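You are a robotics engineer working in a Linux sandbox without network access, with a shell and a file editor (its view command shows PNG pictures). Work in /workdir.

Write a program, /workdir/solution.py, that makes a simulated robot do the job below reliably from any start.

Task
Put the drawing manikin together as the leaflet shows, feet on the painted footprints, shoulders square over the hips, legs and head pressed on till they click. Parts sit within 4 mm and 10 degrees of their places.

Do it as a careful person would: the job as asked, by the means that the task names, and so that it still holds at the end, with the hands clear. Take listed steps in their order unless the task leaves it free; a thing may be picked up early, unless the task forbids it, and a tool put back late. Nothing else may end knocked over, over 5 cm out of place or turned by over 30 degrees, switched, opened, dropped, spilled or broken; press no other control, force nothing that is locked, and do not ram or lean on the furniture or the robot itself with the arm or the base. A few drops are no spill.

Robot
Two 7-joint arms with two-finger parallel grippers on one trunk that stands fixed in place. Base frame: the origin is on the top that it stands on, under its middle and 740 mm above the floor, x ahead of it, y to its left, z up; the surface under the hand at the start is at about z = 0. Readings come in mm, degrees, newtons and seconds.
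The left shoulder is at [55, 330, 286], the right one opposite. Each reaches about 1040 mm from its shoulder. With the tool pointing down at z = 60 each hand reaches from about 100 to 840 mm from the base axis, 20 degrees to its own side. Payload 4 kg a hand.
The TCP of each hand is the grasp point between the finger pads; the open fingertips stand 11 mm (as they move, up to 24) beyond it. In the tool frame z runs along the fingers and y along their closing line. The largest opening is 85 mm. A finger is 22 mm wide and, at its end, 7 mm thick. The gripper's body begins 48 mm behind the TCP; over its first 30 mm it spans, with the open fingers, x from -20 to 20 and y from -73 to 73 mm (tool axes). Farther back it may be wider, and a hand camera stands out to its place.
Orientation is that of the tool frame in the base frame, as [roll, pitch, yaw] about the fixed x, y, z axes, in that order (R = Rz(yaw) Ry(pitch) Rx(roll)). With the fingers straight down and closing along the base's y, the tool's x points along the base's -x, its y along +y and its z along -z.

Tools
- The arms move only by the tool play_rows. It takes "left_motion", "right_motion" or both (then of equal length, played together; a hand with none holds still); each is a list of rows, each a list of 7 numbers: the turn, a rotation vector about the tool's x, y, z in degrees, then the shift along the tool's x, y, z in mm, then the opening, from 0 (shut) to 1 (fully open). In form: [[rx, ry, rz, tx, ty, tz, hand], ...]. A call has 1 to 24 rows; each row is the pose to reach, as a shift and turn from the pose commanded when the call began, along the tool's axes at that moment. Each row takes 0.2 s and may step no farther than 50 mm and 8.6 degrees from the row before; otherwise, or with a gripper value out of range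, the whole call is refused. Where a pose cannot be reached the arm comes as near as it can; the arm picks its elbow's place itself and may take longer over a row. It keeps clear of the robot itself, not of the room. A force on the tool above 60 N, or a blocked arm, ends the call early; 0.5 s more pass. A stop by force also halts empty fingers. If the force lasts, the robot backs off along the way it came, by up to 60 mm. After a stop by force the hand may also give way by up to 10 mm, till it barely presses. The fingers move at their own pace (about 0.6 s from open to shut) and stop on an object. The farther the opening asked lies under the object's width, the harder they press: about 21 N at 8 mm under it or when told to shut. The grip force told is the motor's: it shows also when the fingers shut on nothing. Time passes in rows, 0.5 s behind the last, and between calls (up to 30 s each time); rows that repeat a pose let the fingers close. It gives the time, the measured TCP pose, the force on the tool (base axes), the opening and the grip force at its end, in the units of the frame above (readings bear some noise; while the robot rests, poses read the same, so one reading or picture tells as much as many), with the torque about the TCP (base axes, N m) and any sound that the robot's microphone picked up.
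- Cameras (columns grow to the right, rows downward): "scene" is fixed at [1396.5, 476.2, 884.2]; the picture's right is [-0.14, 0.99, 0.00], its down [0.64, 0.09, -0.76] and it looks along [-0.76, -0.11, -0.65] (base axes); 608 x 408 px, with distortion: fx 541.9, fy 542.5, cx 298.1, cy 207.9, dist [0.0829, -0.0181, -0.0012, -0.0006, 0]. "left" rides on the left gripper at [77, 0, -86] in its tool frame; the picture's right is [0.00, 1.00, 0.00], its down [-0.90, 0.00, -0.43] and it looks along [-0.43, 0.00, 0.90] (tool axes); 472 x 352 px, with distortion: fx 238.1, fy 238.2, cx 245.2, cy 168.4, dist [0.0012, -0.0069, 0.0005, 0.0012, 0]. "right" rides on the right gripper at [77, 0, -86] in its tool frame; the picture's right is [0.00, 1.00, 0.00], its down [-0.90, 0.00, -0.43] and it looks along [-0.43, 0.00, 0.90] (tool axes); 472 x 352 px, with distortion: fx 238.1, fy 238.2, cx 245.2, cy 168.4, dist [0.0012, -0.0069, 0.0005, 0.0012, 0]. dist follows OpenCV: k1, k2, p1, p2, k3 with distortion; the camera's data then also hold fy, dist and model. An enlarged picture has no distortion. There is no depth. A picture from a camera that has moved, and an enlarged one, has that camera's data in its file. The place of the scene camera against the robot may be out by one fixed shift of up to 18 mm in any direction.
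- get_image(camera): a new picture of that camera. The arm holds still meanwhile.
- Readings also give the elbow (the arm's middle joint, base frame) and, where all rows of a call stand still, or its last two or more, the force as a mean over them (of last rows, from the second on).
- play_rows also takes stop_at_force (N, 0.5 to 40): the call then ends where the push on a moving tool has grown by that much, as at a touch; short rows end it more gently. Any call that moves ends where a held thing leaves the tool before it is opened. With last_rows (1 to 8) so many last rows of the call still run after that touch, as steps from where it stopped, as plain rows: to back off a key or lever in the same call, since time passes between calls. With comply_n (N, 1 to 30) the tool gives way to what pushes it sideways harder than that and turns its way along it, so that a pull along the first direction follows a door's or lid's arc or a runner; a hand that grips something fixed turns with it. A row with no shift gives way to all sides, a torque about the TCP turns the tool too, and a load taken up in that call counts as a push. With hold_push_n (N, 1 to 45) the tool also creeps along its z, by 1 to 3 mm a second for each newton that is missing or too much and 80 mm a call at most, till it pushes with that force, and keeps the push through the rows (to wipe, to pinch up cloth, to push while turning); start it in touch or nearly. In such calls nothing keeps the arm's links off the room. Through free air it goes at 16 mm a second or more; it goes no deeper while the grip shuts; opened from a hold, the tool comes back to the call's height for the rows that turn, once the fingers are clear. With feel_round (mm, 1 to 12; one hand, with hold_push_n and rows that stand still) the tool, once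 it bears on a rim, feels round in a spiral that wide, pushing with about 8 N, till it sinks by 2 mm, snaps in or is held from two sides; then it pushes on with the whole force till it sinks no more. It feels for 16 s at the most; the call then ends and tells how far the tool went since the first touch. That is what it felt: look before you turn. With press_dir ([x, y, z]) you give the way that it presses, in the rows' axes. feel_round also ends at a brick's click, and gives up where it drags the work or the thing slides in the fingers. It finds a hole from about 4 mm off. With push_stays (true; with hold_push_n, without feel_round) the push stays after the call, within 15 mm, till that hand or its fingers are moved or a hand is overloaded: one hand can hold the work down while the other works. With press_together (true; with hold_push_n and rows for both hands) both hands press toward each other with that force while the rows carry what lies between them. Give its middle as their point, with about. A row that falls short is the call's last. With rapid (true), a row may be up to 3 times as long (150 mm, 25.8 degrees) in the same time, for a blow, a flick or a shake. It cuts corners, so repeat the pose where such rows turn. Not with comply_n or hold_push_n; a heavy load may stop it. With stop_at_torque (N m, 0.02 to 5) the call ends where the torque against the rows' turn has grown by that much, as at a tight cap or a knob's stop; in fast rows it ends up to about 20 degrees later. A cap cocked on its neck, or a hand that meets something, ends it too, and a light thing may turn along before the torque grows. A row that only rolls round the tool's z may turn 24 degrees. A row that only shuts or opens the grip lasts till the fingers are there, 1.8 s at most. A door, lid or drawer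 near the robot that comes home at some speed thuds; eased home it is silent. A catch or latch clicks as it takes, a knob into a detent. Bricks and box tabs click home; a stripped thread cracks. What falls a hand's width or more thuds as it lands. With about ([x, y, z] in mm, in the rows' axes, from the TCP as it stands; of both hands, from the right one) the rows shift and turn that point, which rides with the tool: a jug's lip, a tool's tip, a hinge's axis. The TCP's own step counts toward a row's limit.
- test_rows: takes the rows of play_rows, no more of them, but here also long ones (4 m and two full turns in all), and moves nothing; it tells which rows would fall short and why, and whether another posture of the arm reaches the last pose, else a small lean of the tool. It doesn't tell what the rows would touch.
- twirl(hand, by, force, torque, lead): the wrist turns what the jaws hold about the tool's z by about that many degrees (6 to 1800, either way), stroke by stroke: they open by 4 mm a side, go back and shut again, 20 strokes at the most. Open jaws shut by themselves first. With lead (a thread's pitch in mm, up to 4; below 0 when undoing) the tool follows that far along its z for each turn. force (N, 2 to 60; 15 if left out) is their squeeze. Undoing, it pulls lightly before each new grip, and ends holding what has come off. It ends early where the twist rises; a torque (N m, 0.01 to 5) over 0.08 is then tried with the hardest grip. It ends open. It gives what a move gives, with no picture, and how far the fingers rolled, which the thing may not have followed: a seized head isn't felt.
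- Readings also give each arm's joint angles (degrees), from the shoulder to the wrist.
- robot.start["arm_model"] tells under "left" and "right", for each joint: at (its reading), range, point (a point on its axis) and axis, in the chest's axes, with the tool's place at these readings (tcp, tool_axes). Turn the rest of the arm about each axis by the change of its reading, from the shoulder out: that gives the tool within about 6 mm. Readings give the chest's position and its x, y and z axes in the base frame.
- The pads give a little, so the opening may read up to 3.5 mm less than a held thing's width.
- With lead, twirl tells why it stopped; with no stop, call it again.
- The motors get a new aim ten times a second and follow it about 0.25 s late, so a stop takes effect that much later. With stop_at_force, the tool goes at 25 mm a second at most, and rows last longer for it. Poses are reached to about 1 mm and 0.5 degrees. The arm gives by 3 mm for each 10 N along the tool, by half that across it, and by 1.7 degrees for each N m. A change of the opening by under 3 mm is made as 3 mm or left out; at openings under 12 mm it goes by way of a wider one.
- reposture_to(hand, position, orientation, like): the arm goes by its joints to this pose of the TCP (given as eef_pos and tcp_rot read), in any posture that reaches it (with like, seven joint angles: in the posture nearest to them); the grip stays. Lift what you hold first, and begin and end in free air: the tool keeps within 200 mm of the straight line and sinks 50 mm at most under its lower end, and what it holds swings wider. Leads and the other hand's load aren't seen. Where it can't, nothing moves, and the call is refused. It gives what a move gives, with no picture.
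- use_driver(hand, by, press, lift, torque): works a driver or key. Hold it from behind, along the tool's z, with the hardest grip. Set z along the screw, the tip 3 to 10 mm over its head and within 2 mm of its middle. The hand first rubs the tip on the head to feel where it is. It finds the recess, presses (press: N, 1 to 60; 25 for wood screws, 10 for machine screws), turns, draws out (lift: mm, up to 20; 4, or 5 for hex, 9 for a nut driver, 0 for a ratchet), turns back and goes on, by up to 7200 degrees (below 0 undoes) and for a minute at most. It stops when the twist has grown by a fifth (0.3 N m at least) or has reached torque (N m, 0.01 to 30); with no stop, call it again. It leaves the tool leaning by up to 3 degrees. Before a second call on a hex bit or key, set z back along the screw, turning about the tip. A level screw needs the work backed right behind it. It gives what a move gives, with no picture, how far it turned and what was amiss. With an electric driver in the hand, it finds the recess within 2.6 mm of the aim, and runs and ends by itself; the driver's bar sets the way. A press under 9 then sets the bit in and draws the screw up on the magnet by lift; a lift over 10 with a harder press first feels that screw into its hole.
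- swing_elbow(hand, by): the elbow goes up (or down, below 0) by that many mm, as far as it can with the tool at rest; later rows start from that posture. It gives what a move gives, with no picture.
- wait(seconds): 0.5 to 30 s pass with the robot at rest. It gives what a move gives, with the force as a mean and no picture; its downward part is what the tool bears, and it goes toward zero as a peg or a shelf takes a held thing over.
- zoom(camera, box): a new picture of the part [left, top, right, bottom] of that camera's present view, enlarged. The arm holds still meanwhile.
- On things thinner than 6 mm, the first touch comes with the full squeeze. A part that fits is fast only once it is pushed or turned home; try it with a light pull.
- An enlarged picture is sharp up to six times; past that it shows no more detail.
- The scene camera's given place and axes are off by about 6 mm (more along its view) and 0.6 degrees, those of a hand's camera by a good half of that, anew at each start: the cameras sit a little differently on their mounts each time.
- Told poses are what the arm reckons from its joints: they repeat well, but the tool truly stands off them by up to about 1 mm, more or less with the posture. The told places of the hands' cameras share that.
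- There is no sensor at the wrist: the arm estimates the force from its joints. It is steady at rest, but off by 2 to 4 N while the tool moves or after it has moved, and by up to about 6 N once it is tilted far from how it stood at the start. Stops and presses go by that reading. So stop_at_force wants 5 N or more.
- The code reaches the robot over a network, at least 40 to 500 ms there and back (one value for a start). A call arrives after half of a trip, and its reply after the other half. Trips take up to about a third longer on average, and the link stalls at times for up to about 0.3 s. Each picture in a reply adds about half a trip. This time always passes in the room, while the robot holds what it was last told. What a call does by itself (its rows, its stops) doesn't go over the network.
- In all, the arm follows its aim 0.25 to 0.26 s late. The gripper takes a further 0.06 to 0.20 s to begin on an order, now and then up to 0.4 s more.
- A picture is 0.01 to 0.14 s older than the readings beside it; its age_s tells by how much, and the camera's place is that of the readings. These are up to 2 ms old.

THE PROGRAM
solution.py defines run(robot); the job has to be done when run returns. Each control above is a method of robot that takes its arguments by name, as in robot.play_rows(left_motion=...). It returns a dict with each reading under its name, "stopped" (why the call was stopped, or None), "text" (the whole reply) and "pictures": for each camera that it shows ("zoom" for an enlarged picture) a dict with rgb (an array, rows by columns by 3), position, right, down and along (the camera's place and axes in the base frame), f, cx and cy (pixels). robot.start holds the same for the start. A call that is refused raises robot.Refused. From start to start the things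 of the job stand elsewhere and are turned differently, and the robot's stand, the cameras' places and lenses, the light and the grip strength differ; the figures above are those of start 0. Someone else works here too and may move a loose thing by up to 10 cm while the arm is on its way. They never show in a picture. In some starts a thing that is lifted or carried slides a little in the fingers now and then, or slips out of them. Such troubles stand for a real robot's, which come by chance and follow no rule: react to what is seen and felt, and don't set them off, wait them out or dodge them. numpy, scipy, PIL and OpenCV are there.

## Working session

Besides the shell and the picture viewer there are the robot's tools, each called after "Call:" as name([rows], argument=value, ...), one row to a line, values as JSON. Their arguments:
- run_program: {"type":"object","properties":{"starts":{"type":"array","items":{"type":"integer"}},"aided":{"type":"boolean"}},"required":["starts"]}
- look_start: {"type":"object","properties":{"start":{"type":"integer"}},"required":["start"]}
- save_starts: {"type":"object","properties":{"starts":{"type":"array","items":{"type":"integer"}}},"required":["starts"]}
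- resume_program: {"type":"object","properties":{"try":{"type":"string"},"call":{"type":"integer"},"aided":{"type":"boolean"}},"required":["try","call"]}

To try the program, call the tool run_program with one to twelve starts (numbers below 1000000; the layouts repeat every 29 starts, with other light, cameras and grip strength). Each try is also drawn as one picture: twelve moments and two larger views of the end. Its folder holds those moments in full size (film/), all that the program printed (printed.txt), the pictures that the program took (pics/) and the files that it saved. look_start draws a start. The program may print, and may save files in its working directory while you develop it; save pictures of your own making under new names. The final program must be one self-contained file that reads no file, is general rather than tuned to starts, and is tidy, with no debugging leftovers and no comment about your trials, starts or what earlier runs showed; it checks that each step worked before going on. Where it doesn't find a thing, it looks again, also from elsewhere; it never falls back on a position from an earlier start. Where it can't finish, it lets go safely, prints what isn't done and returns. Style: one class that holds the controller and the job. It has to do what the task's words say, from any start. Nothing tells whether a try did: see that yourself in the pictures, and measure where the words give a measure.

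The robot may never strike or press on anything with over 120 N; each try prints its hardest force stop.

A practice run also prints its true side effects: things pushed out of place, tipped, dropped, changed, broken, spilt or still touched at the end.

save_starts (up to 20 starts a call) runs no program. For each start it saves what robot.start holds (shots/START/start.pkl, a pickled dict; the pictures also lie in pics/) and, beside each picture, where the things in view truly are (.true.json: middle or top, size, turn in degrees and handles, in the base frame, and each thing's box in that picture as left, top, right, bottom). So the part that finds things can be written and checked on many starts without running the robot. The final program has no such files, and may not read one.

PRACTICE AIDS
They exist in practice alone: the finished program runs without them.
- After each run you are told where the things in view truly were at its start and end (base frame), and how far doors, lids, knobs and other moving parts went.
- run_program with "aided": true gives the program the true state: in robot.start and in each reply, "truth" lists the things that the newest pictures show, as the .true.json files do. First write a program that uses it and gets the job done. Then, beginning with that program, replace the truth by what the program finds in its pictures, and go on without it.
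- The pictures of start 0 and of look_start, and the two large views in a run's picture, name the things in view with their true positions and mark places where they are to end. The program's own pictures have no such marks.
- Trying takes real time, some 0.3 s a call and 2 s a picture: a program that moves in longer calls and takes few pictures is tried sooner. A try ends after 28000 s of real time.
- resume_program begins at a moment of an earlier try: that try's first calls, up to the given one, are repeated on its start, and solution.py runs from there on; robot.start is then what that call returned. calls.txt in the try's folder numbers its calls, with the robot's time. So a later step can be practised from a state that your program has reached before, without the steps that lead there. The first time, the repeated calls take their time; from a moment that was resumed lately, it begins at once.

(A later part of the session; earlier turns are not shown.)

```bash
cd /workdir; cat src/20_vision.py src/25_detect.py
```

```text
# ---------------------------------------------------------------- pictures

# How warmth and brightness tend to drop across the outline of each tone.
EDGE_SIGNS = {"light": (1, 0), "dark": (1, -0.5), "steel": (-0.5, 0), "black": (0, -1), "white": (-1, 1),
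              "grey": (-1, 0), "hole": (0, -1), "crease": (0, 0)}


def tints(colours):
    """Log ratios of red to green and of green to blue."""
    return -np.diff(np.log(colours + 4), axis=-1)


def read_view(picture, camera):
    """A picture with its camera's pose; hiders and load will list what stands in the way."""
    image = cv2.GaussianBlur(picture["rgb"].astype(np.float32), (0, 0), 0.8)
    return SimpleNamespace(image=image, camera=camera, f=picture["f"], centre=np.array([picture["cx"], picture["cy"]]),
                           size=np.array(image.shape[1::-1]), hiders=[], load=[])


def shrunk(view, factor):
    image = cv2.resize(view.image, None, fx=factor, fy=factor, interpolation=cv2.INTER_AREA)
    return changed(view, image=image, f=view.f * factor, centre=(view.centre + 0.5) * factor - 0.5,
                   size=np.array(image.shape[1::-1]))


def project(view, points):
    """Pixels and depths of points."""
    local = (points - view.camera[:3, 3]) @ view.camera[:3, :3]
    depth = np.maximum(local[..., 2], 1.0)
    return local[..., :2] / depth[..., None] * view.f + view.centre, depth


def on_level(view, pixels, height):
    """The points at a height that show at some pixels."""
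    rays = (pixels - view.centre) / view.f @ view.camera[:3, :2].T + view.camera[:3, 2]
    return view.camera[:3, 3] + rays * (height - view.camera[2, 3]) / np.minimum(rays[..., 2:], -0.05)


def in_frame(view, pixels, border=0.0):
    return ((pixels >= border) & (pixels <= view.size - 1 - border)).all(-1)


def sample(image, pixels):
    """Values of an image at a two-dimensional array of pixels."""
    return cv2.remap(image, pixels.astype(np.float32), None, cv2.INTER_LINEAR, borderMode=cv2.BORDER_REPLICATE)


def hidden(view, points, body, place, grow):
    """Which points a body, grown by so much, hides from the camera."""
    back = inverse(place)
    eye, points = apply(back, view.camera[:3, 3]), apply(back, points)
    result, rays = np.zeros(len(points), bool), unit(points - eye)
    for piece in body.pieces:
        middle = piece.points.mean(0)
        reach = np.linalg.norm(piece.points - middle, axis=1).max() + abs(grow)
        open_ones = np.flatnonzero(~result & (np.linalg.norm(np.cross(rays, middle - eye), axis=1) < reach))
        slope = (points[open_ones] - eye) @ piece.planes[:, :3].T
        slope[np.abs(slope) < 1e-9] = 1e-9
        crossing = (grow - piece.planes[:, 3] - piece.planes[:, :3] @ eye) / slope
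        enters = np.where(slope < 0, crossing, 0.0).max(1)
        result[open_ones] = enters < np.where(slope > 0, crossing, 1.0).min(1)
    return result


def in_sight(view, points):
    """Which points are in the picture and behind nothing else that is known."""
    pixels, depth = project(view, points)
    seen = in_frame(view, pixels, 3) & (depth > 20)
    for body, place, grow in view.hiders:
        seen[seen] = ~hidden(view, points[seen], body, place, grow)
    return seen


def outline(view, body, place, spacing=1.0):
    """Points on the edges that a body shows, with their pixels, outward normals and piece or mark."""
    found, lifts = [], [np.zeros(3)] * len(body.pieces) + [place[:3, :3] @ m.lift for m in body.marks]
    for owner, item in enumerate(body.pieces + body.marks):
        loop = apply(place, item.points)
        pixels, depth = project(view, loop)
        order = cv2.convexHull(pixels.astype(np.float32), returnPoints=False)[:, 0]
        loop, pixels, depth = (a[np.r_[order, order[0]]] for a in (loop, pixels, depth))
        sides = np.diff(pixels, axis=0)
        run = np.r_[0, np.cumsum(np.linalg.norm(sides, axis=1) + 1e-6)]
        step = max(3.0, spacing * view.f / depth.mean(), run[-1] / 250)
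        stops = np.arange(step / 2, run[-1], step)
        side = np.searchsorted(run, stops) - 1
        share = (stops - run[side]) / np.diff(run)[side]
        share = share * depth[side] / (share * depth[side] + (1 - share) * depth[side + 1])
        points = loop[side] + share[:, None] * (loop[side + 1] - loop[side])
        normals, plain = unit(sides[side])[:, ::-1] * (1, -1), np.ones(len(side), bool)
        if lifts[owner].any():
            sunk = project(view, points + lifts[owner])[0] - project(view, points)[0]
            plain = (sunk * normals).sum(1) > -1.2 * view.f / depth.mean()
            plain &= unit(view.camera[:3, 3] - loop[0]) @ unit(lifts[owner]) > 0.3
        found.append(np.column_stack([points, normals, np.full(len(side), owner)])[plain])
    found = np.vstack(found)
    found = found[in_sight(view, found[:, :3])]
    found = found[~hidden(view, found[:, :3] + np.array(lifts)[found[:, 5].astype(int)], body, place, -0.15)]
    pixels, depth = project(view, found[:, :3])
    owners, signs = found[:, 5].astype(int), np.array([EDGE_SIGNS[item.tone] for item in body.pieces + body.marks])
    return SimpleNamespace(points=found[:, :3], pixels=pixels, normals=found[:, 3:5], owners=owners,
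                           signs=signs[owners], scale=view.f / depth)


def find_edges(view, line, reach):
    """For outline points, how many mm outward the best edge within reach lies, and how far to trust it."""
    span = max(2.5, reach * np.median(line.scale))
    step = max(0.5, span / 14)
    offsets = np.arange(-np.ceil(span / step) - 2, np.ceil(span / step) + 3) * step
    across = line.pixels[:, None] + offsets[:, None] * line.normals[:, None]
    sideways = line.normals[:, None, ::-1] * (1.5, -1.5)
    colours = sum(sample(view.image, across + s * sideways) for s in (-1, 0, 1)) / 3
    drop = colours[:, :-4] - colours[:, 4:] if step < 0.8 else colours[:, 1:-3] - colours[:, 3:-1]
    drop /= 25 + colours.mean((1, 2), keepdims=True)
    tint = tints(colours + 8)
    fading = tint[:, :-4] - tint[:, 4:]
    contrast = np.hypot(np.abs(drop).mean(2), 1.5 * np.linalg.norm(fading, axis=2))
    expected = line.signs[:, :1] * (fading @ (1, 0.5)) / 0.06 + line.signs[:, 1:] * drop.mean(2) / 0.15
    fitting = (1 + np.clip(expected, -0.85, 2))[:, 1:-1]
    offsets, inner = offsets[3:-3], contrast[:, 1:-1]
    peaks = (inner >= contrast[:, :-2]) & (inner >= contrast[:, 2:])
    merit = peaks * np.sqrt(inner) * fitting * np.exp(-0.5 * (offsets / span) ** 2)
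    best, rows = merit.argmax(1), np.arange(len(merit))
    before, top, after = (contrast[rows, best + i] for i in range(3))
    fine = np.clip(0.5 * (after - before) / np.maximum(2 * top - before - after, 1e-6), -0.5, 0.5)
    misses = (offsets[best] + fine * step) / line.scale
    trust = peaks.any(1) * np.clip(top / 0.12 - 0.25, 0, 1) * np.minimum(fitting[rows, best] / 2, 1)
    return misses, trust * in_sight(view, line.points + misses[:, None] * line.normals @ view.camera[:3, :2].T)


def edge_equations(view, body, place, reach):
    """Weighted outline points: how each one's edge moves as the point does, and how far it has to."""
    line = outline(view, body, place, max(1.0, reach / 2))
    if len(line.points) < 3:
        return np.empty((0, 3)), np.empty((0, 3)), np.empty(0)
    misses, trust = find_edges(view, line, reach)
    slant = ((line.pixels - view.centre) * line.normals).sum(1) / view.f
    pulls = np.column_stack([line.normals, -slant]) @ view.camera[:3, :3].T
    blur = np.hypot(0.12, 0.5 / line.scale)
    weights = np.sqrt(trust) / (1 + (misses / np.maximum(blur, reach / 3)) ** 2) / (3 * blur)
    return line.points, pulls * weights[:, None], misses * weights


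def fit(views, body, pivot, doubt, widest=4.0, start=None):
    """The motion that lays a body's outline on the edges in the pictures, sought at first so many mm round it.

    doubt tells how far (mm, degrees) the body may be out along and about the axes of the pose pivot."""
    stiffness = 1 / (np.array(doubt, float) * ((1,) * 3 + (np.pi / 180,) * 3)) ** 2
    pivot = squared(pivot)
    moved = np.eye(4) if start is None else inverse(pivot) @ start @ pivot
    for reach in [*np.geomspace(widest, 0.5, int(3 * np.log(widest / 0.5)) + 2), 0.5]:
        place = pivot @ moved @ inverse(pivot)
        numbers = np.r_[moved[:3, 3], Rotation.from_matrix(moved[:3, :3]).as_rotvec()]
        points, pulls, misses = map(np.concatenate, zip(*(edge_equations(v, body, place, reach) for v in views)))
        pulls = pulls @ pivot[:3, :3]
        rows = np.hstack([pulls, np.cross(apply(inverse(pivot), points) - moved[:3, 3], pulls)])
        step = np.linalg.solve(rows.T @ rows + np.diag(stiffness), rows.T @ misses - stiffness * numbers)
        moved = pose(moved[:3, 3] + step[:3], Rotation.from_rotvec(step[3:]).as_matrix() @ moved[:3, :3])
    return squared(pivot @ moved @ inverse(pivot))


def agreement(views, body, place):
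    """The least share of a body's outline that lies on edges, over the views that show enough of it."""
    shares = []
    for view in views:
        line = outline(view, body, place)
        each = np.maximum(1.0, 3 / line.scale)
        if each.sum() > 25:
            misses, trust = find_edges(view, line, 1.2)
            shares.append(each @ ((trust > 0.15) & (np.abs(misses) < np.hypot(0.45, 0.9 / line.scale))) / each.sum())
    return min(shares, default=0.0)


def best_fit(views, body, pivot, doubt, reach, enough):
    """As fit, but tried anew from all round the result till the agreement, which it also tells, is enough."""
    nudges = 1.5 * np.vstack([np.diag(doubt), -np.diag(doubt)])
    nudges = pivot @ motions(nudges[np.abs(nudges).max(1) > 3.5]) @ inverse(pivot)
    best, starts = (np.eye(4), -1.0), [np.eye(4)]
    while best[1] < enough and starts:
        fits = [fit(views, body, pivot, doubt, reach, start) for start in starts]
        moved, share = max(((m, agreement(views, body, m)) for m in fits), key=lambda pair: pair[1])
        if share < best[1] + 0.04:
            break
        best, starts = (moved, share), [moved @ nudge for nudge in nudges]
    return best


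# ---------------------------------------------------------------- finding things

def paint(view, points, canvas, value=1):
    """Fills on a canvas what a convex set of points covers."""
    local = apply(inverse(view.camera), points)
    front, back = local[local[:, 2] > 10], local[local[:, 2] <= 10]
    if len(front):
        share = (front[:, None, 2:] - 10) / (front[:, None, 2:] - back[:, 2:])
        local = np.vstack([front, (front[:, None] + share * (back - front[:, None])).reshape(-1, 3)])
        pixels = (local[:, :2] / local[:, 2:] * view.f + view.centre).astype(np.float32)
        cv2.fillConvexPoly(canvas, np.round(8 * cv2.convexHull(pixels)).astype(np.int32), value, cv2.LINE_8, 3)
    return canvas


def blank(view):
    return np.zeros(view.size[::-1], np.uint8)


def silhouette(view, body, place):
    """A canvas with 1 where a body shows light wood, 2 for dark wood and 3 for anything else."""
    canvas, eye = blank(view), apply(inverse(place), view.camera[:3, 3])
    for piece in sorted(body.pieces, key=lambda p: -np.linalg.norm(p.points.mean(0) - eye)):
        paint(view, apply(place, piece.points), canvas, {"light": 1, "dark": 2}.get(piece.tone, 3))
    return canvas


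def disc(radius):
    size = 2 * int(round(radius)) + 1
    return cv2.getStructuringElement(cv2.MORPH_ELLIPSE, (size, size))


def uncovered(view):
    """Where no hider shows in a view."""
    covered = blank(view)
    for body, place, grow in view.hiders:
        distance = np.linalg.norm(apply(place, body.centre) - view.camera[:3, 3])
        covered |= cv2.dilate(silhouette(view, body, place), disc(min((2 * grow / distance + 0.004) * view.f, 20)))
    return covered == 0


def border_pairs(corners, gap, warmer, brighter=0.0, spacing=40.0):
    """Pairs of points just inside and outside a flat outline, and how the inner one should differ."""
    found, middle = [], corners.mean(0)
    for a, b in zip(corners, np.roll(corners, -1, 0)):
        count, along = int(np.linalg.norm(b - a) / spacing) + 1, unit(b - a)
        inward = gap * unit(middle - a - along * (along @ (middle - a)))
        found += [(*(p + inward), *(p - inward), warmer, brighter)
                  for p in a + (np.arange(count)[:, None] + 0.5) / count * (b - a)]
    return np.array(found)


def board_pairs(gap):
    """Pairs of points that tell the grey board from the table, and the plinth and the rack from the board."""
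    pairs = [border_pairs(rectangle(10, 380, 150), gap, -1),
             border_pairs(apply(PLINTH_ON_BOARD, oval(15, 61)[::2]), gap, 1, -0.3)]
    on_rack = [apply(RACK_ON_BOARD, [(0, 0, z), (x, y, z)]) for z in (40, 70, 100) for x, y in CIRCLE[::8] * (45 + gap)]
    return np.vstack(pairs + [(*inner, *outer, 1, -0.3) for inner, outer in on_rack])


def leaflet_pairs(gap):
    return border_pairs(apply(LEAFLET_LEAN, [(-210, 0, 0), (210, 0, 0), (210, 0, 297), (-210, 0, 297)]), gap, -1, 0.5, 25)


def best_stand(views, pairs, around, spans, steps):
    """The pose, shifted and turned on the level from a given one, at which pairs of points differ as they should.

    Also tells the share of all pairs that do so there."""
    xs, ys, yaws = (np.arange(-span, span + 0.01, step) for span, step in zip(spans, steps))
    shifts = np.stack(np.meshgrid(xs, ys, [0]), -1).reshape(-1, 1, 3) @ around[:3, :3].T
    scores = np.zeros((len(yaws), len(shifts)))
    for view in views:
        logs = np.log(view.image + 10)
        looks = np.dstack([logs[..., 0] - logs[..., 2], logs.mean(2)])
        looks[~uncovered(view)] = np.nan
        looks[[0, -1]] = looks[:, [0, -1]] = np.nan
        for score, yaw in zip(scores, yaws):
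            inner, outer = (sample(looks, project(view, apply(around @ turn("z", yaw), points) + shifts)[0])
                            for points in (pairs[:, :3], pairs[:, 3:6]))
            score += np.nansum(np.tanh(((inner - outer) * pairs[:, 6:]).sum(2) / 0.12), 1)
    i, j = np.unravel_index(scores.argmax(), scores.shape)
    return pose(shifts[j, 0]) @ around @ turn("z", yaws[i]), scores[i, j] / len(pairs)


def board_top(view, board):
    """Where a view looks at the inner part of the board."""
    return paint(view, apply(board, rectangle(10, 373, 143)), blank(view)) > 0


def wood_maps(view, board, grey):
    """How surely each pixel shows light and dark wood (1) or bare table or board (-1); grey is the board's tint."""
    tint = tints(view.image) - grey
    limit = np.where(board_top(view, board)[..., None], (0.11, 0.14), (0.155, 0.245))
    limit = limit * (170 / np.clip(view.image[..., 1:2], 40, None)) ** 0.35
    wood = np.clip(((tint - limit) / 0.03).max(2), -1, 1)
    wood *= np.clip((view.image.mean(2) - 10) / 20, 0, 1) * np.clip((254 - view.image[..., 1]) / 6, 0, 1)
    wood *= uncovered(view) * paint(view, apply(board, TABLE), blank(view))
    light = np.clip((tint @ (-1.2, 1) + 0.015) / 0.06, 0, 1)
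    return np.dstack([np.minimum(wood, wood * share) for share in (light, 1 - light)]).astype(np.float32)


def wood_patches(view, maps):
    """The patches of wood, largest first, each with its mask, its area and its corners on the ground."""
    scale = view.f / project(view, on_level(view, view.size / 2, 20))[1]
    wood = cv2.morphologyEx((maps.sum(2) > 0.3).astype(np.uint8), cv2.MORPH_OPEN, disc(1.4 * scale))
    count, labels, stats, middles = cv2.connectedComponentsWithStats(cv2.dilate(wood, disc(1.5 * scale)))
    patches = []
    for i in range(1, count):
        mask, middle = (labels == i) & (wood > 0), on_level(view, middles[i], 20)
        corners = stats[i, :2] + stats[i, 2:4] * np.array([(0, 0), (0, 1), (1, 0), (1, 1)])
        patches.append(SimpleNamespace(mask=mask, pixel=middles[i], middle=middle, corners=on_level(view, corners, 20),
                                       area=mask.sum() * (project(view, middle)[1] / view.f) ** 2))
    return sorted((patch for patch in patches if patch.area > 16), key=lambda patch: -patch.area)


def slide(view, maps, body, place, reach):
    """Shifts a body on the level, by up to so many pixels, to where it covers most wood.

    Tells its pose, the wood that it covers and its size, both in pixels."""
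    canvas = silhouette(view, body, place)
    x, y, width, height = cv2.boundingRect(canvas)
    if not width:
        return place, 0.0, 1.0
    template = (canvas[y:y + height, x:x + width, None] == (1, 2)).astype(np.float32)
    window = cv2.copyMakeBorder(maps, *[reach] * 4, cv2.BORDER_CONSTANT)[y:y + height + 2 * reach, x:x + width + 2 * reach]
    _, most, _, at = cv2.minMaxLoc(cv2.matchTemplate(window, template, cv2.TM_CCORR))
    centre = apply(place, body.centre)
    moved = on_level(view, project(view, centre)[0] + at - reach, centre[2])
    return pose(moved - centre) @ place, most, max(template.sum(), 1.0)


@cache
def rest_poses(kind):
    """The poses, round its centre, in which a part can rest on a level top, with the height of its centre."""
    body = SHAPES[kind]
    planes = ConvexHull(body.points - body.centre).equations
    downs, heights = planes[:, :3], -planes[:, 3]
    balanced = ((downs * heights[:, None]) @ downs.T - heights).max(1) < 0.05
    steady = np.flatnonzero(balanced & (downs[:, 2] < 0.9) & (heights < 72))
    poses = []
    for i in steady[np.argsort(heights[steady])]:
        if all(angle_between(same[:3, :3] @ downs[i], -other[2, :3]) > 25 for other in poses for same in symmetries(kind)):
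            axes = Rotation.align_vectors([-UP], [downs[i]])[0].as_matrix()
            poses.append(pose((0, 0, heights[i]), axes) @ pose(-body.centre))
    turned_poses = []
    for rest in poses:
        for place in (turn("z", yaw) @ rest for yaw in range(0, 360, 15)):
            if all(difference(kind, place, other) > 11 for other in turned_poses[-24:]):
                turned_poses.append(place)
    return turned_poses


def difference(kind, a, b):
    """The angle between two poses of a part, as far as it shows."""
    if PARTS[kind].spins > 2:
        angle = angle_between(a[:3, 2], b[:3, 2])
        return min(angle, 180 - angle) if PARTS[kind].flips else angle
    return turning(a @ np.array(symmetries(kind)), b).min()


def settled(body, place, ground):
    """Where a body comes to rest when it is let down; ground gives the heights under points."""
    for _ in range(6):
        points, centre = apply(place, body.points), apply(place, body.centre)
        arms = points - centre
        lifts = np.column_stack([np.ones(len(arms)), arms[:, 1], -arms[:, 0]])
        step = linprog((1, 0, 0), -lifts, points[:, 2] - ground(points), bounds=[(None, None)] + [(-0.1, 0.1)] * 2).x
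        place = pose(centre + step[0] * UP, Rotation.from_rotvec((*step[1:], 0)).as_matrix()) @ pose(-centre) @ place
    return place
```

```bash
cd /workdir; cat src/30_motion.py
```

```text
# ---------------------------------------------------------------- the controller and the job

class ManikinBuilder:
    """Finds the parts, takes them one by one and seats them. A step that fails raises RuntimeError."""

    def __init__(self, robot):
        self.robot = robot
        self.readings = dict(robot.start)
        chest = pose(robot.start["chest position"], np.array(robot.start["chest axes"]).T)
        self.arms = {hand: read_arm(robot.start["arm_model"][hand], chest, self.joints(hand)) for hand in HANDS}
        self.opening = {hand: MAX_OPENING for hand in HANDS}
        self.mount = {hand: CAMERA_MOUNT for hand in HANDS}
        self.mount_share = {hand: 0.35 for hand in HANDS}
        self.grey = {hand: np.zeros(2) for hand in HANDS}
        self.near = self.far = None
        self.board = np.eye(4)
        self.figure = [SimpleNamespace(kind="plinth", place=PLINTH_ON_BOARD, seat=np.eye(4))]
        self.loose = [SimpleNamespace(kind="rack", place=RACK_ON_BOARD)]
        self.loose += [SimpleNamespace(kind="arm", place=slot, merit=2) for slot in RACK_SLOTS]
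        self.held = self.unchecked = None
        self.overviews = []
        self.last_seen = []
        self.aim, self.failed_aims = np.eye(4), []
        self.clicks = 0
        self.random = np.random.default_rng(0)
        self.shunned = {hand: [] for hand in HANDS}
        self.wedged = False

    # ------------------------------------------------------------ readings

    def call(self, name, **arguments):
        """Calls the robot, and keeps track of its readings and of the part that it holds."""
        reply = getattr(self.robot, name)(**arguments)
        self.readings.update(reply)
        self.clicks += any("heard" in line and "snap" in line for line in reply.get("text", "").splitlines())
        if self.held is not None:
            self.held.place = self.tool(self.held.hand) @ self.held.hold
        return reply

    def tool(self, hand):
        axes = Rotation.from_euler("xyz", self.readings[hand + "_tcp_rot"], degrees=True).as_matrix()
        return pose(self.readings[hand + "_eef_pos"], axes)

    def joints(self, hand):
        return np.array(self.readings[hand + "_joint angles"], float)

    def width(self, hand):
        return float(self.readings[hand + "_grip_width"])

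    def check_grip(self):
        """Gives up the held part if the fingers have lost it."""
        if self.held is not None and self.width(self.held.hand) < 5:
            lost, self.held = self.held, None
            self.last_seen = [lost.place[:3, 3]]
            raise RuntimeError(f"the {lost.kind} has left the fingers")

    # ------------------------------------------------------------ clearance

    def robot_blocks(self, hand):
        """The trunk and the other arm."""
        other = HANDS[1 - HANDS.index(hand)]
        points, _, tools = forward(self.arms[other], self.joints(other)[None])
        blocks = [rod((0, 0, -50), (0, 0, 80), 65), rod((0, 0, 0), (0, 0, 1000), 38)]
        chain = [points[0, 1] * (1, 1, 0), points[0, 1], points[0, 3], points[0, 5], apply(tools[0], (0, 0, -140))]
        blocks += [rod(a - 55 * unit(b - a), b + 55 * unit(b - a), 70) for a, b in zip(chain, chain[1:])]
        return blocks + [block(tools[0] @ shift(22, 0, -80), (92, 80, 105), 40)]

    def obstacles(self, hand, but=None):
        """All that a hand has to keep clear of."""
        blocks = self.robot_blocks(hand) + room_blocks(self.board)
        for thing in self.loose + self.figure:
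            if thing.kind == "leaflet":
                blocks.append(block(thing.place @ LEAFLET_LEAN @ shift(0, 12, 150), (222, 20, 162)))
            elif thing is not but:
                blocks += body_blocks(SHAPES[thing.kind], thing.place)
        return blocks

    def moving_spheres(self, hand, opening=None):
        """Spheres that cover the hand, as it is and as it is to open, and what it holds."""
        spheres = [hand_spheres(self.width(hand))]
        if opening is not None:
            spheres.append(hand_spheres(opening))
        if self.held is not None and self.held.hand == hand:
            spheres.append(body_spheres(SHAPES[self.held.kind], self.held.hold))
        return np.vstack(spheres)

    def room(self, hand, joints, blocks, spheres):
        """For each posture, its gap to each obstacle and, last, a measure of the room that the arm leaves itself."""
        arm = self.arms[hand]
        points, axes, tools = forward(arm, joints)
        on_hand, (on_links, radii) = carry(tools, spheres[:, :3]), link_spheres(points, axes)
        found = np.minimum(gaps(on_hand, spheres[:, 3], blocks), gaps(on_links, radii + LINK_MARGIN, blocks))
        own = [(segment_distance(on_hand, arm.shoulder, end) - spheres[:, 3]).min(1) - 55
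               for end in (points[:, 3], points[:, 1] * (1, 1, 0))]
        own += [2 * np.abs(joints - posture).max(1) - 12 for posture in self.shunned[hand]]
        return np.column_stack([found, np.minimum(np.min(own + [5 * (limit_room(arm, joints) - 3)], 0), 60)])

    def path_room(self, hand, joints, path, blocks, spheres):
        """The room (steps, n, obstacles) along a path of rows from each posture, and the postures at its end."""
        traced, reached = [joints], np.ones(len(joints), bool)
        for goal in path:
            joints, miss = approach(self.arms[hand], joints, goal, 2)
            traced.append(joints)
            reached &= miss < 2.5
        if len(joints) == 1:
            traced = [a + (b - a) * s for a, b in zip(traced, traced[1:]) for s in (0, 0.25, 0.5, 0.75)] + traced[-1:]
        room = self.room(hand, np.vstack(traced), blocks, spheres).reshape(len(traced), len(joints), len(blocks) + 1)
        room[:, ~reached] = -1e3
        return room, joints

    def path_test(self, hand, stops, blocks, spheres, then=None):
        """A function that tells, for postures at the first of some poses, whether rows lead through the rest."""
        path = [p for a, b in zip(stops, stops[1:]) for p in between(a, b, step=30)]

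        def passable(joints, slack=0.0):
            room, ends = self.path_room(hand, joints, path, blocks, spheres)
            fit = (room[:, :, :-1].min((0, 2)) > -0.5 - slack) & (room[:, :, -1].min(0) > 5 - 2 * slack)
            return fit & then(ends, slack) if then and fit.any() else fit
        return passable

    @staticmethod
    def roomy(room, tight_start=True, tight_end=True):
        """Whether paths keep a margin, which may dwindle only toward an end that is tight anyway."""
        wanted = np.full(room.shape, 8.0)
        if tight_start:
            wanted = np.minimum(wanted, np.maximum(np.maximum.accumulate(room) - 4, np.clip(room[0] - 1.5, -45, 1)))
        if tight_end:
            wanted = np.minimum(wanted, np.maximum(np.maximum.accumulate(room[::-1])[::-1] - 4, 1))
        return (room >= wanted).all((0, 2))

    # ------------------------------------------------------------ planning

    def lifted(self, hand, tool, height):
        """The tool pose raised to a height and drawn to where the arm reaches it."""
        result = tool.copy()
        result[2, 3] = max(tool[2, 3], height)
        way = result[:3, 3] - WRIST_TO_TCP * result[:3, 2] - self.arms[hand].shoulder
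        out = np.linalg.norm(way[:2])
        farthest = np.sqrt(max(700.0 ** 2 - way[2] ** 2, 1.0))
        if height > tool[2, 3] and out > farthest:
            result[:2, 3] -= way[:2] * (1 - farthest / out)
        return result

    def safe_height(self, spheres, *tools):
        """The tool's height at which it passes over any loose part, wherever that may have been put."""
        kinds = self.missing()[self.held is not None:]
        top = max([SHAPES[kind].points[:, 2].max() for kind in kinds] + [40])
        return top + 22 + max((spheres[:, 3] - spheres[:, :3] @ tool[2, :3]).max() for tool in tools)

    def crossings(self, hand, goal, spheres):
        """Pairs of poses over the tool and over a goal, from the lowest safe height up."""
        start = self.tool(hand)
        lowest = min(start[2, 3], goal[2, 3])
        if np.linalg.norm(goal[:2, 3] - start[:2, 3]) > 110:
            lowest = max(lowest, self.safe_height(spheres, start, goal))
        heights = [lowest] + [h for h in (130, 190, 250, 310, 370, 440) if h > lowest + 20]
        return [(self.lifted(hand, start, h), self.lifted(hand, goal, h)) for h in heights]

    def plan_rows(self, hand, goal, then, blocks, spheres):
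        """A way to a pose by rows alone, or None."""
        start, now = self.tool(hand), self.joints(hand)[None]
        for long_way in (False, True):
            for a, b in self.crossings(hand, goal, spheres):
                path = between(start, a, step=35) + between(a, b, long_way) + between(b, goal, step=35)
                room, end = self.path_room(hand, now, path, blocks, spheres)
                if self.roomy(room)[0] and then(end, 3)[0]:
                    return path, [], []
        return None

    def ramps(self, hand, goals, then, blocks, spheres):
        """The postures to which rows lead up from the tool, and those from which they lead down to any of some goals.

        Each comes with these rows and a drawback. The present posture and those at the goals need no rows."""
        start, now, arm = self.tool(hand), self.joints(hand), self.arms[hand]
        rises, sinks = [SimpleNamespace(joints=now, rows=[start], drawback=TIGHT)], []
        for a, _ in self.crossings(hand, goals[0], spheres):
            rows = between(start, a, step=35)
            room, top = self.path_room(hand, now[None], rows, blocks, spheres)
            if self.roomy(room)[0] and hand_gap(a[None], spheres + (0, 0, 0, SWING), blocks)[0] >= 4:
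                rises.append(SimpleNamespace(joints=top[0], rows=rows, drawback=len(rows)))
        for rank, goal in enumerate(goals):
            for b, drawback in [(goal, TIGHT)] + [(b, 0) for _, b in self.crossings(hand, goal, spheres)]:
                options, rows = postures(arm, b), between(b, goal, step=35)
                if len(options) and hand_gap(b[None], spheres + (0, 0, 0, SWING), blocks)[0] >= 2:
                    room, end = self.path_room(hand, options, rows, blocks, spheres)
                    fit = self.roomy(room, tight_start=False) & then(goal)(end)
                    drawbacks = drawback + 12 * rank + len(rows) + 2 * (60 - room[0].min(1)) + np.abs(options[:, 4])
                    sinks += [SimpleNamespace(joints=q, rows=rows, drawback=d) for q, d in zip(options[fit], drawbacks[fit])]
        return rises, sinks

    def can_sweep(self, hand, a, b, blocks, spheres):
        """Whether the joints can turn evenly from one posture to another, the tool near its straight line."""
        places = forward(self.arms[hand], np.linspace(a, b, 12))[2][:, :3, 3]
        straight = np.linspace(places[0], places[-1], len(places))
        if np.linalg.norm(places - straight, axis=1).max() > 150 or places[:, 2].min() < straight[:, 2].min() - 30:
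            return False
        count = max(np.abs(b - a).max() / 3, np.linalg.norm(np.diff(places, axis=0), axis=1).max() * 0.7)
        return self.roomy(self.room(hand, np.linspace(a, b, int(count) + 3), blocks, spheres)[:, None])[0]

    def wriggle(self, hand, joints, blocks, spheres):
        """Small steps of the tool that lead from a posture to more room, each with the posture that it leaves."""
        arm, height = self.arms[hand], self.safe_height(spheres, turn("x", 180))
        joints, tools = joints[None, None], forward(arm, joints[None])[2][None]
        floors, steps = np.minimum(self.room(hand, joints[0], blocks, spheres) - 1.5, 8), np.zeros((1, 6))
        for size in np.geomspace(2, 14, 30).clip(0, 10):
            i = self.random.integers(len(steps), size=90)
            steps = 1.3 * unit(steps[i]) + self.random.normal(0, 0.5, (90, 6))
            goals = tools[i, -1] @ motions(unit(steps) * size * (1.6, 1.6, 1.6, 0.35, 0.35, 0.7))
            reached, miss = approach(arm, joints[i, -1], goals, 2)
            room = self.room(hand, reached, blocks, spheres)
            lack = np.maximum(36 - room, 0) ** 2 / 20
            lack = lack.sum(1) + np.maximum(height - goals[:, 2, 3], 0) / 4 + tilt(goals) / 2
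            best = [j for j in lack.argsort() if miss[j] < 1 and (room[j] >= floors[i[j]]).all()][:9]
            if not best:
                break
            joints, tools = (np.hstack([old[i], new[:, None]])[best] for old, new in ((joints, reached), (tools, goals)))
            floors, steps = np.maximum(floors[i], np.minimum(room - 4, 8))[best], steps[best]
        return list(tools[0]), joints[0]

    def winding_ramps(self, hand, ramps, blocks, spheres):
        """Ramps that wind out of the tight postures among some others; their rows lead outward."""
        found, starts = [], []
        for ramp in ramps:
            if ramp.drawback >= TIGHT and len(starts) < 4 and all(np.abs(ramp.joints - q).max() > 30 for q in starts):
                starts.append(ramp.joints)
                rows, joints = self.wriggle(hand, ramp.joints, blocks, spheres)
                free = self.room(hand, joints, blocks, spheres + (0, 0, 0, SWING)).min(1) > 2
                found += [SimpleNamespace(joints=joints[i], rows=rows[:i + 1], drawback=ramp.drawback - TIGHT / 2 + 2 * i)
                          for i in np.flatnonzero(free)[::-4]]
        return found

    def roadmap(self, hand, rises, sinks, blocks, spheres):
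        """Postures, those of the rises and sinks first, and pairs of them that are near each other, with costs."""
        arm, ends = self.arms[hand], np.array([ramp.joints for ramp in rises + sinks])
        outermost = [max(ramps, key=lambda ramp: len(ramp.rows)).joints for ramps in (rises, sinks)]
        wide = np.vstack([swung(np.array(outermost)), hanging_postures(arm, self.random)])
        wide = wide[rough_gap(arm, wide, blocks) > 0][:2600]
        wide = wide[self.room(hand, wide, blocks, spheres).min(1) >= 9]
        nodes = np.vstack([ends, wide])
        weighted = nodes * JOINT_SWEEPS
        nearest = len(ends) + KDTree(weighted[len(ends):]).query(weighted, 30)[1]
        pairs = np.column_stack([np.arange(nearest.size) // 30, nearest.ravel()])
        pairs = np.unique(np.vstack([pairs, pairs[:, ::-1]]), axis=0)
        pairs = pairs[(pairs[:, 1] >= len(rises)) & ((pairs[:, 0] < len(rises)) | (pairs[:, 0] >= len(ends)))]
        clear = np.minimum(rough_gap(arm, nodes, blocks)[pairs].min(1) - 1, 0)
        pairs = pairs[rough_gap(arm, nodes[pairs].mean(1), blocks) > clear]
        low = forward(arm, nodes)[2][:, 2, 3] < self.safe_height(spheres, turn("x", 180))
        costs = 15 + np.linalg.norm(weighted[pairs[:, 0]] - weighted[pairs[:, 1]], axis=1) + 60 * low[pairs[:, 1]]
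        return nodes, pairs, costs

    def find_detour(self, hand, rises, sinks, blocks, spheres):
        """A way from one of some rises through the roadmap to one of some sinks, or None."""
        nodes, pairs, costs = self.roadmap(hand, rises, sinks, blocks, spheres)
        origin, sound = len(nodes), set()
        pairs = np.vstack([pairs, [(origin, i) for i in range(len(rises))]])
        costs = np.r_[costs, [rise.drawback for rise in rises]]
        for _ in range(1000):
            graph = csr_matrix((costs, pairs.T), shape=(origin + 1,) * 2)
            total, before = dijkstra(graph, indices=origin, return_predecessors=True)
            total = total[len(rises):][:len(sinks)] + [sink.drawback for sink in sinks]
            if total.min() > 1e6:
                break
            route = [len(rises) + total.argmin()]
            while route[0] >= len(rises):
                route.insert(0, before[route[0]])
            for i, j in set(zip(route, route[1:])) - sound:
                if self.can_sweep(hand, nodes[i], nodes[j], blocks, spheres):
                    sound.add((i, j))
                else:
                    costs[(pairs[:, 0] == i) & (pairs[:, 1] == j)] = 2e6
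            if sound.issuperset(zip(route, route[1:])):
                return rises[route[0]].rows, self.straighten(hand, nodes[route], blocks, spheres), sinks[total.argmin()].rows
        return None

    def straighten(self, hand, route, blocks, spheres):
        """A route of postures without needless stops or wrist turns; its start is left out."""
        even = route.copy()
        even[:, 6] = np.linspace(route[0, 6], route[-1, 6], len(route))
        if all(self.can_sweep(hand, a, b, blocks, spheres) for a, b in zip(even, even[1:])):
            route = even
        kept = [0]
        while kept[-1] < len(route) - 1:
            kept.append(next(j for j in range(len(route) - 1, kept[-1], -1) if j == kept[-1] + 1
                             or self.can_sweep(hand, route[kept[-1]], route[j], blocks, spheres)))
        return list(route[kept[1:]])

    def plan_travel(self, hand, goals, then, spheres):
        """A way to one of some poses, as rows, postures and rows again, that leaves the arm fit for what follows.

        then(goal)(joints) tells for postures at a goal whether the next moves can be made from them."""
        blocks, feasible = self.obstacles(hand), []
        for goal in goals:
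            ends = postures(self.arms[hand], goal) if len(feasible) < 7 else []
            if len(ends) and (then(goal)(ends) & (self.room(hand, ends, blocks, spheres).min(1) > 1)).any():
                feasible.append(goal)
                way = self.plan_rows(hand, goal, then(goal), blocks, spheres)
                if way is not None:
                    return way
        rises, sinks = self.ramps(hand, feasible[:4], then, blocks, spheres) if feasible else ([], [])
        if not sinks:
            return None
        wide = spheres + (0, 0, 0, SWING)
        pairs = [(rise.drawback + sink.drawback + np.abs(rise.joints - sink.joints).max(), rise, sink)
                 for rise in rises for sink in sinks]
        for _, rise, sink in sorted(pairs, key=lambda pair: pair[0])[:30]:
            if self.can_sweep(hand, rise.joints, sink.joints, blocks, wide):
                return rise.rows, [sink.joints], sink.rows
        sinks.sort(key=lambda sink: sink.drawback)
        for _ in range(2):
            rises += self.winding_ramps(hand, rises, blocks, spheres)
            sinks += [changed(ramp, rows=ramp.rows[::-1]) for ramp in self.winding_ramps(hand, sinks, blocks, spheres)]
            way = self.find_detour(hand, rises, sinks, blocks, wide)
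            if way is not None:
                return way
        return None

    # ------------------------------------------------------------ motion

    def play(self, hand, path, opening=None, **options):
        """Plays tool poses as rows, with the fingers going to an opening in mm. Returns the last reply."""
        if opening is not None:
            self.opening[hand] = opening
        grip = float(np.clip(self.opening[hand] / MAX_OPENING, 0, 1))
        start = self.tool(hand)
        size = int(np.ceil(len(path) / np.ceil(len(path) / 24)))
        for first in range(0, len(path), size):
            steps = [inverse(start) @ goal for goal in path[first:first + size]]
            rows = [[*Rotation.from_matrix(s[:3, :3]).as_rotvec(degrees=True).tolist(), *s[:3, 3].tolist(), grip]
                    for s in steps]
            reply = self.call("play_rows", **{hand + "_motion": rows}, **options)
            self.check_grip()
            start = start @ steps[-1]
            if reply["stopped"] or apart(self.tool(hand), start)[0] > 15:
                break
        return reply

    def line(self, hand, goal, step=45.0, opening=None, **options):
        return self.play(hand, between(self.tool(hand), goal, step=step), opening, **options)

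    def set_grip(self, hand, opening):
        return self.play(hand, [self.tool(hand)], opening)

    def follow(self, hand, path, opening=None):
        """Plays a path, if it moves at all, and lets the arm settle. Tells whether the tool is at its end."""
        start = self.tool(hand)
        path = [p for p, q in zip(path, [start] + path) if max(apart(p, q)) > 0.3]
        if not path and opening in (None, self.opening[hand]):
            return True
        path = path or [start]
        if self.play(hand, path + path[-1:], opening)["stopped"]:
            self.shunned[hand].append(self.joints(hand))
            reached = np.argmin([sum(apart(self.tool(hand), p)) for p in path])
            self.wedged = bool(self.line(hand, ([start] * 2 + path)[reached], step=10)["stopped"])
            return False
        distance, angle = apart(self.tool(hand), path[-1])
        return distance < 4 and angle < 2

    def turn_joints(self, hand, joints):
        """Sends the arm to a posture. Tells whether it was stopped on the way."""
        goal = forward(self.arms[hand], joints[None])[2][0]
        try:
            reply = self.call("reposture_to", hand=hand, position=goal[:3, 3].tolist(), orientation=angles(goal),
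                              like=joints.tolist())
        except self.robot.Refused:
            return False
        self.check_grip()
        return bool(reply["stopped"])

    def reposture(self, hand, joints):
        """Changes the arm's posture, in stages so short that it picks no way of its own. Tells whether it got there."""
        stages = int(np.abs(joints - self.joints(hand)).max() / 50) + 1
        for stage in np.linspace(self.joints(hand), joints, stages + 1)[1:]:
            start = self.joints(hand)
            if self.turn_joints(hand, stage):
                self.shunned[hand].append(self.joints(hand))
                self.wedged = self.turn_joints(hand, start)
                return False
            if np.abs(self.joints(hand) - stage).max() > 9:
                self.shunned[hand].append(stage)
                return False
        return True

    def visit(self, hand, goals, then=None, opening=None):
        """Takes the tool round everything known to one of some poses, the first ones by preference.

        Tells whether it got there; then(goal) gives the test that the posture there has to pass.
        The fingers go to an opening: before the move if it is narrower, else after it."""
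        then = then or (lambda goal: lambda joints, slack=0: np.ones(len(joints), bool))
        narrow = None
        if opening is not None:
            narrow, room = min(opening, self.opening[hand]), hand_gap(np.array(goals), hand_spheres(opening), self.obstacles(hand))
            goals = [goal for goal, gap in zip(goals, room) if gap > 1]
        for _ in range(4):
            way = None if self.wedged else self.plan_travel(hand, goals, then, self.moving_spheres(hand, narrow))
            if way is None:
                return False
            first, route, last = way
            goal = (first + last)[-1]
            if (self.follow(hand, first, narrow) and all(self.reposture(hand, joints) for joints in route)
                    and self.follow(hand, last) and max(apart(self.tool(hand), goal)) < 4
                    and then(goal)(self.joints(hand)[None], 5)[0]):
                return self.follow(hand, [], opening)
        return False

    def visit_nearest(self, hand, goals, then=None, opening=None):
        """As visit, with the poses that are nearest and least slanted first."""
        goals = sorted(goals, key=lambda goal: np.dot(apart(self.tool(hand), goal), (1, 3)) + 3 * tilt(goal))
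        return self.visit(hand, goals, then, opening)

    def stand_off(self, hand, near, then, opening=None):
        """Goes beside and above a pose, for a first look at what lies there."""
        blocks, spheres = self.obstacles(hand), self.moving_spheres(hand, opening)
        height = max(self.safe_height(spheres, near), near[2, 3] + 15)
        side = np.copysign(45, (self.arms[hand].shoulder - near[:3, 3]) @ near[:3, 1])
        bases = [near @ shift(z=(height - near[2, 3]) / near[2, 2])] if 10 < tilt(near) < 63 else []
        goals = [self.lifted(hand, base @ shift(y=y), height) for base in bases + [near] for y in (side, -side, 0)]
        if not self.visit(hand, goals + [near], lambda goal: self.path_test(hand, [goal, near], blocks, spheres, then),
                          opening):
            raise RuntimeError("the arm finds no way there")
```

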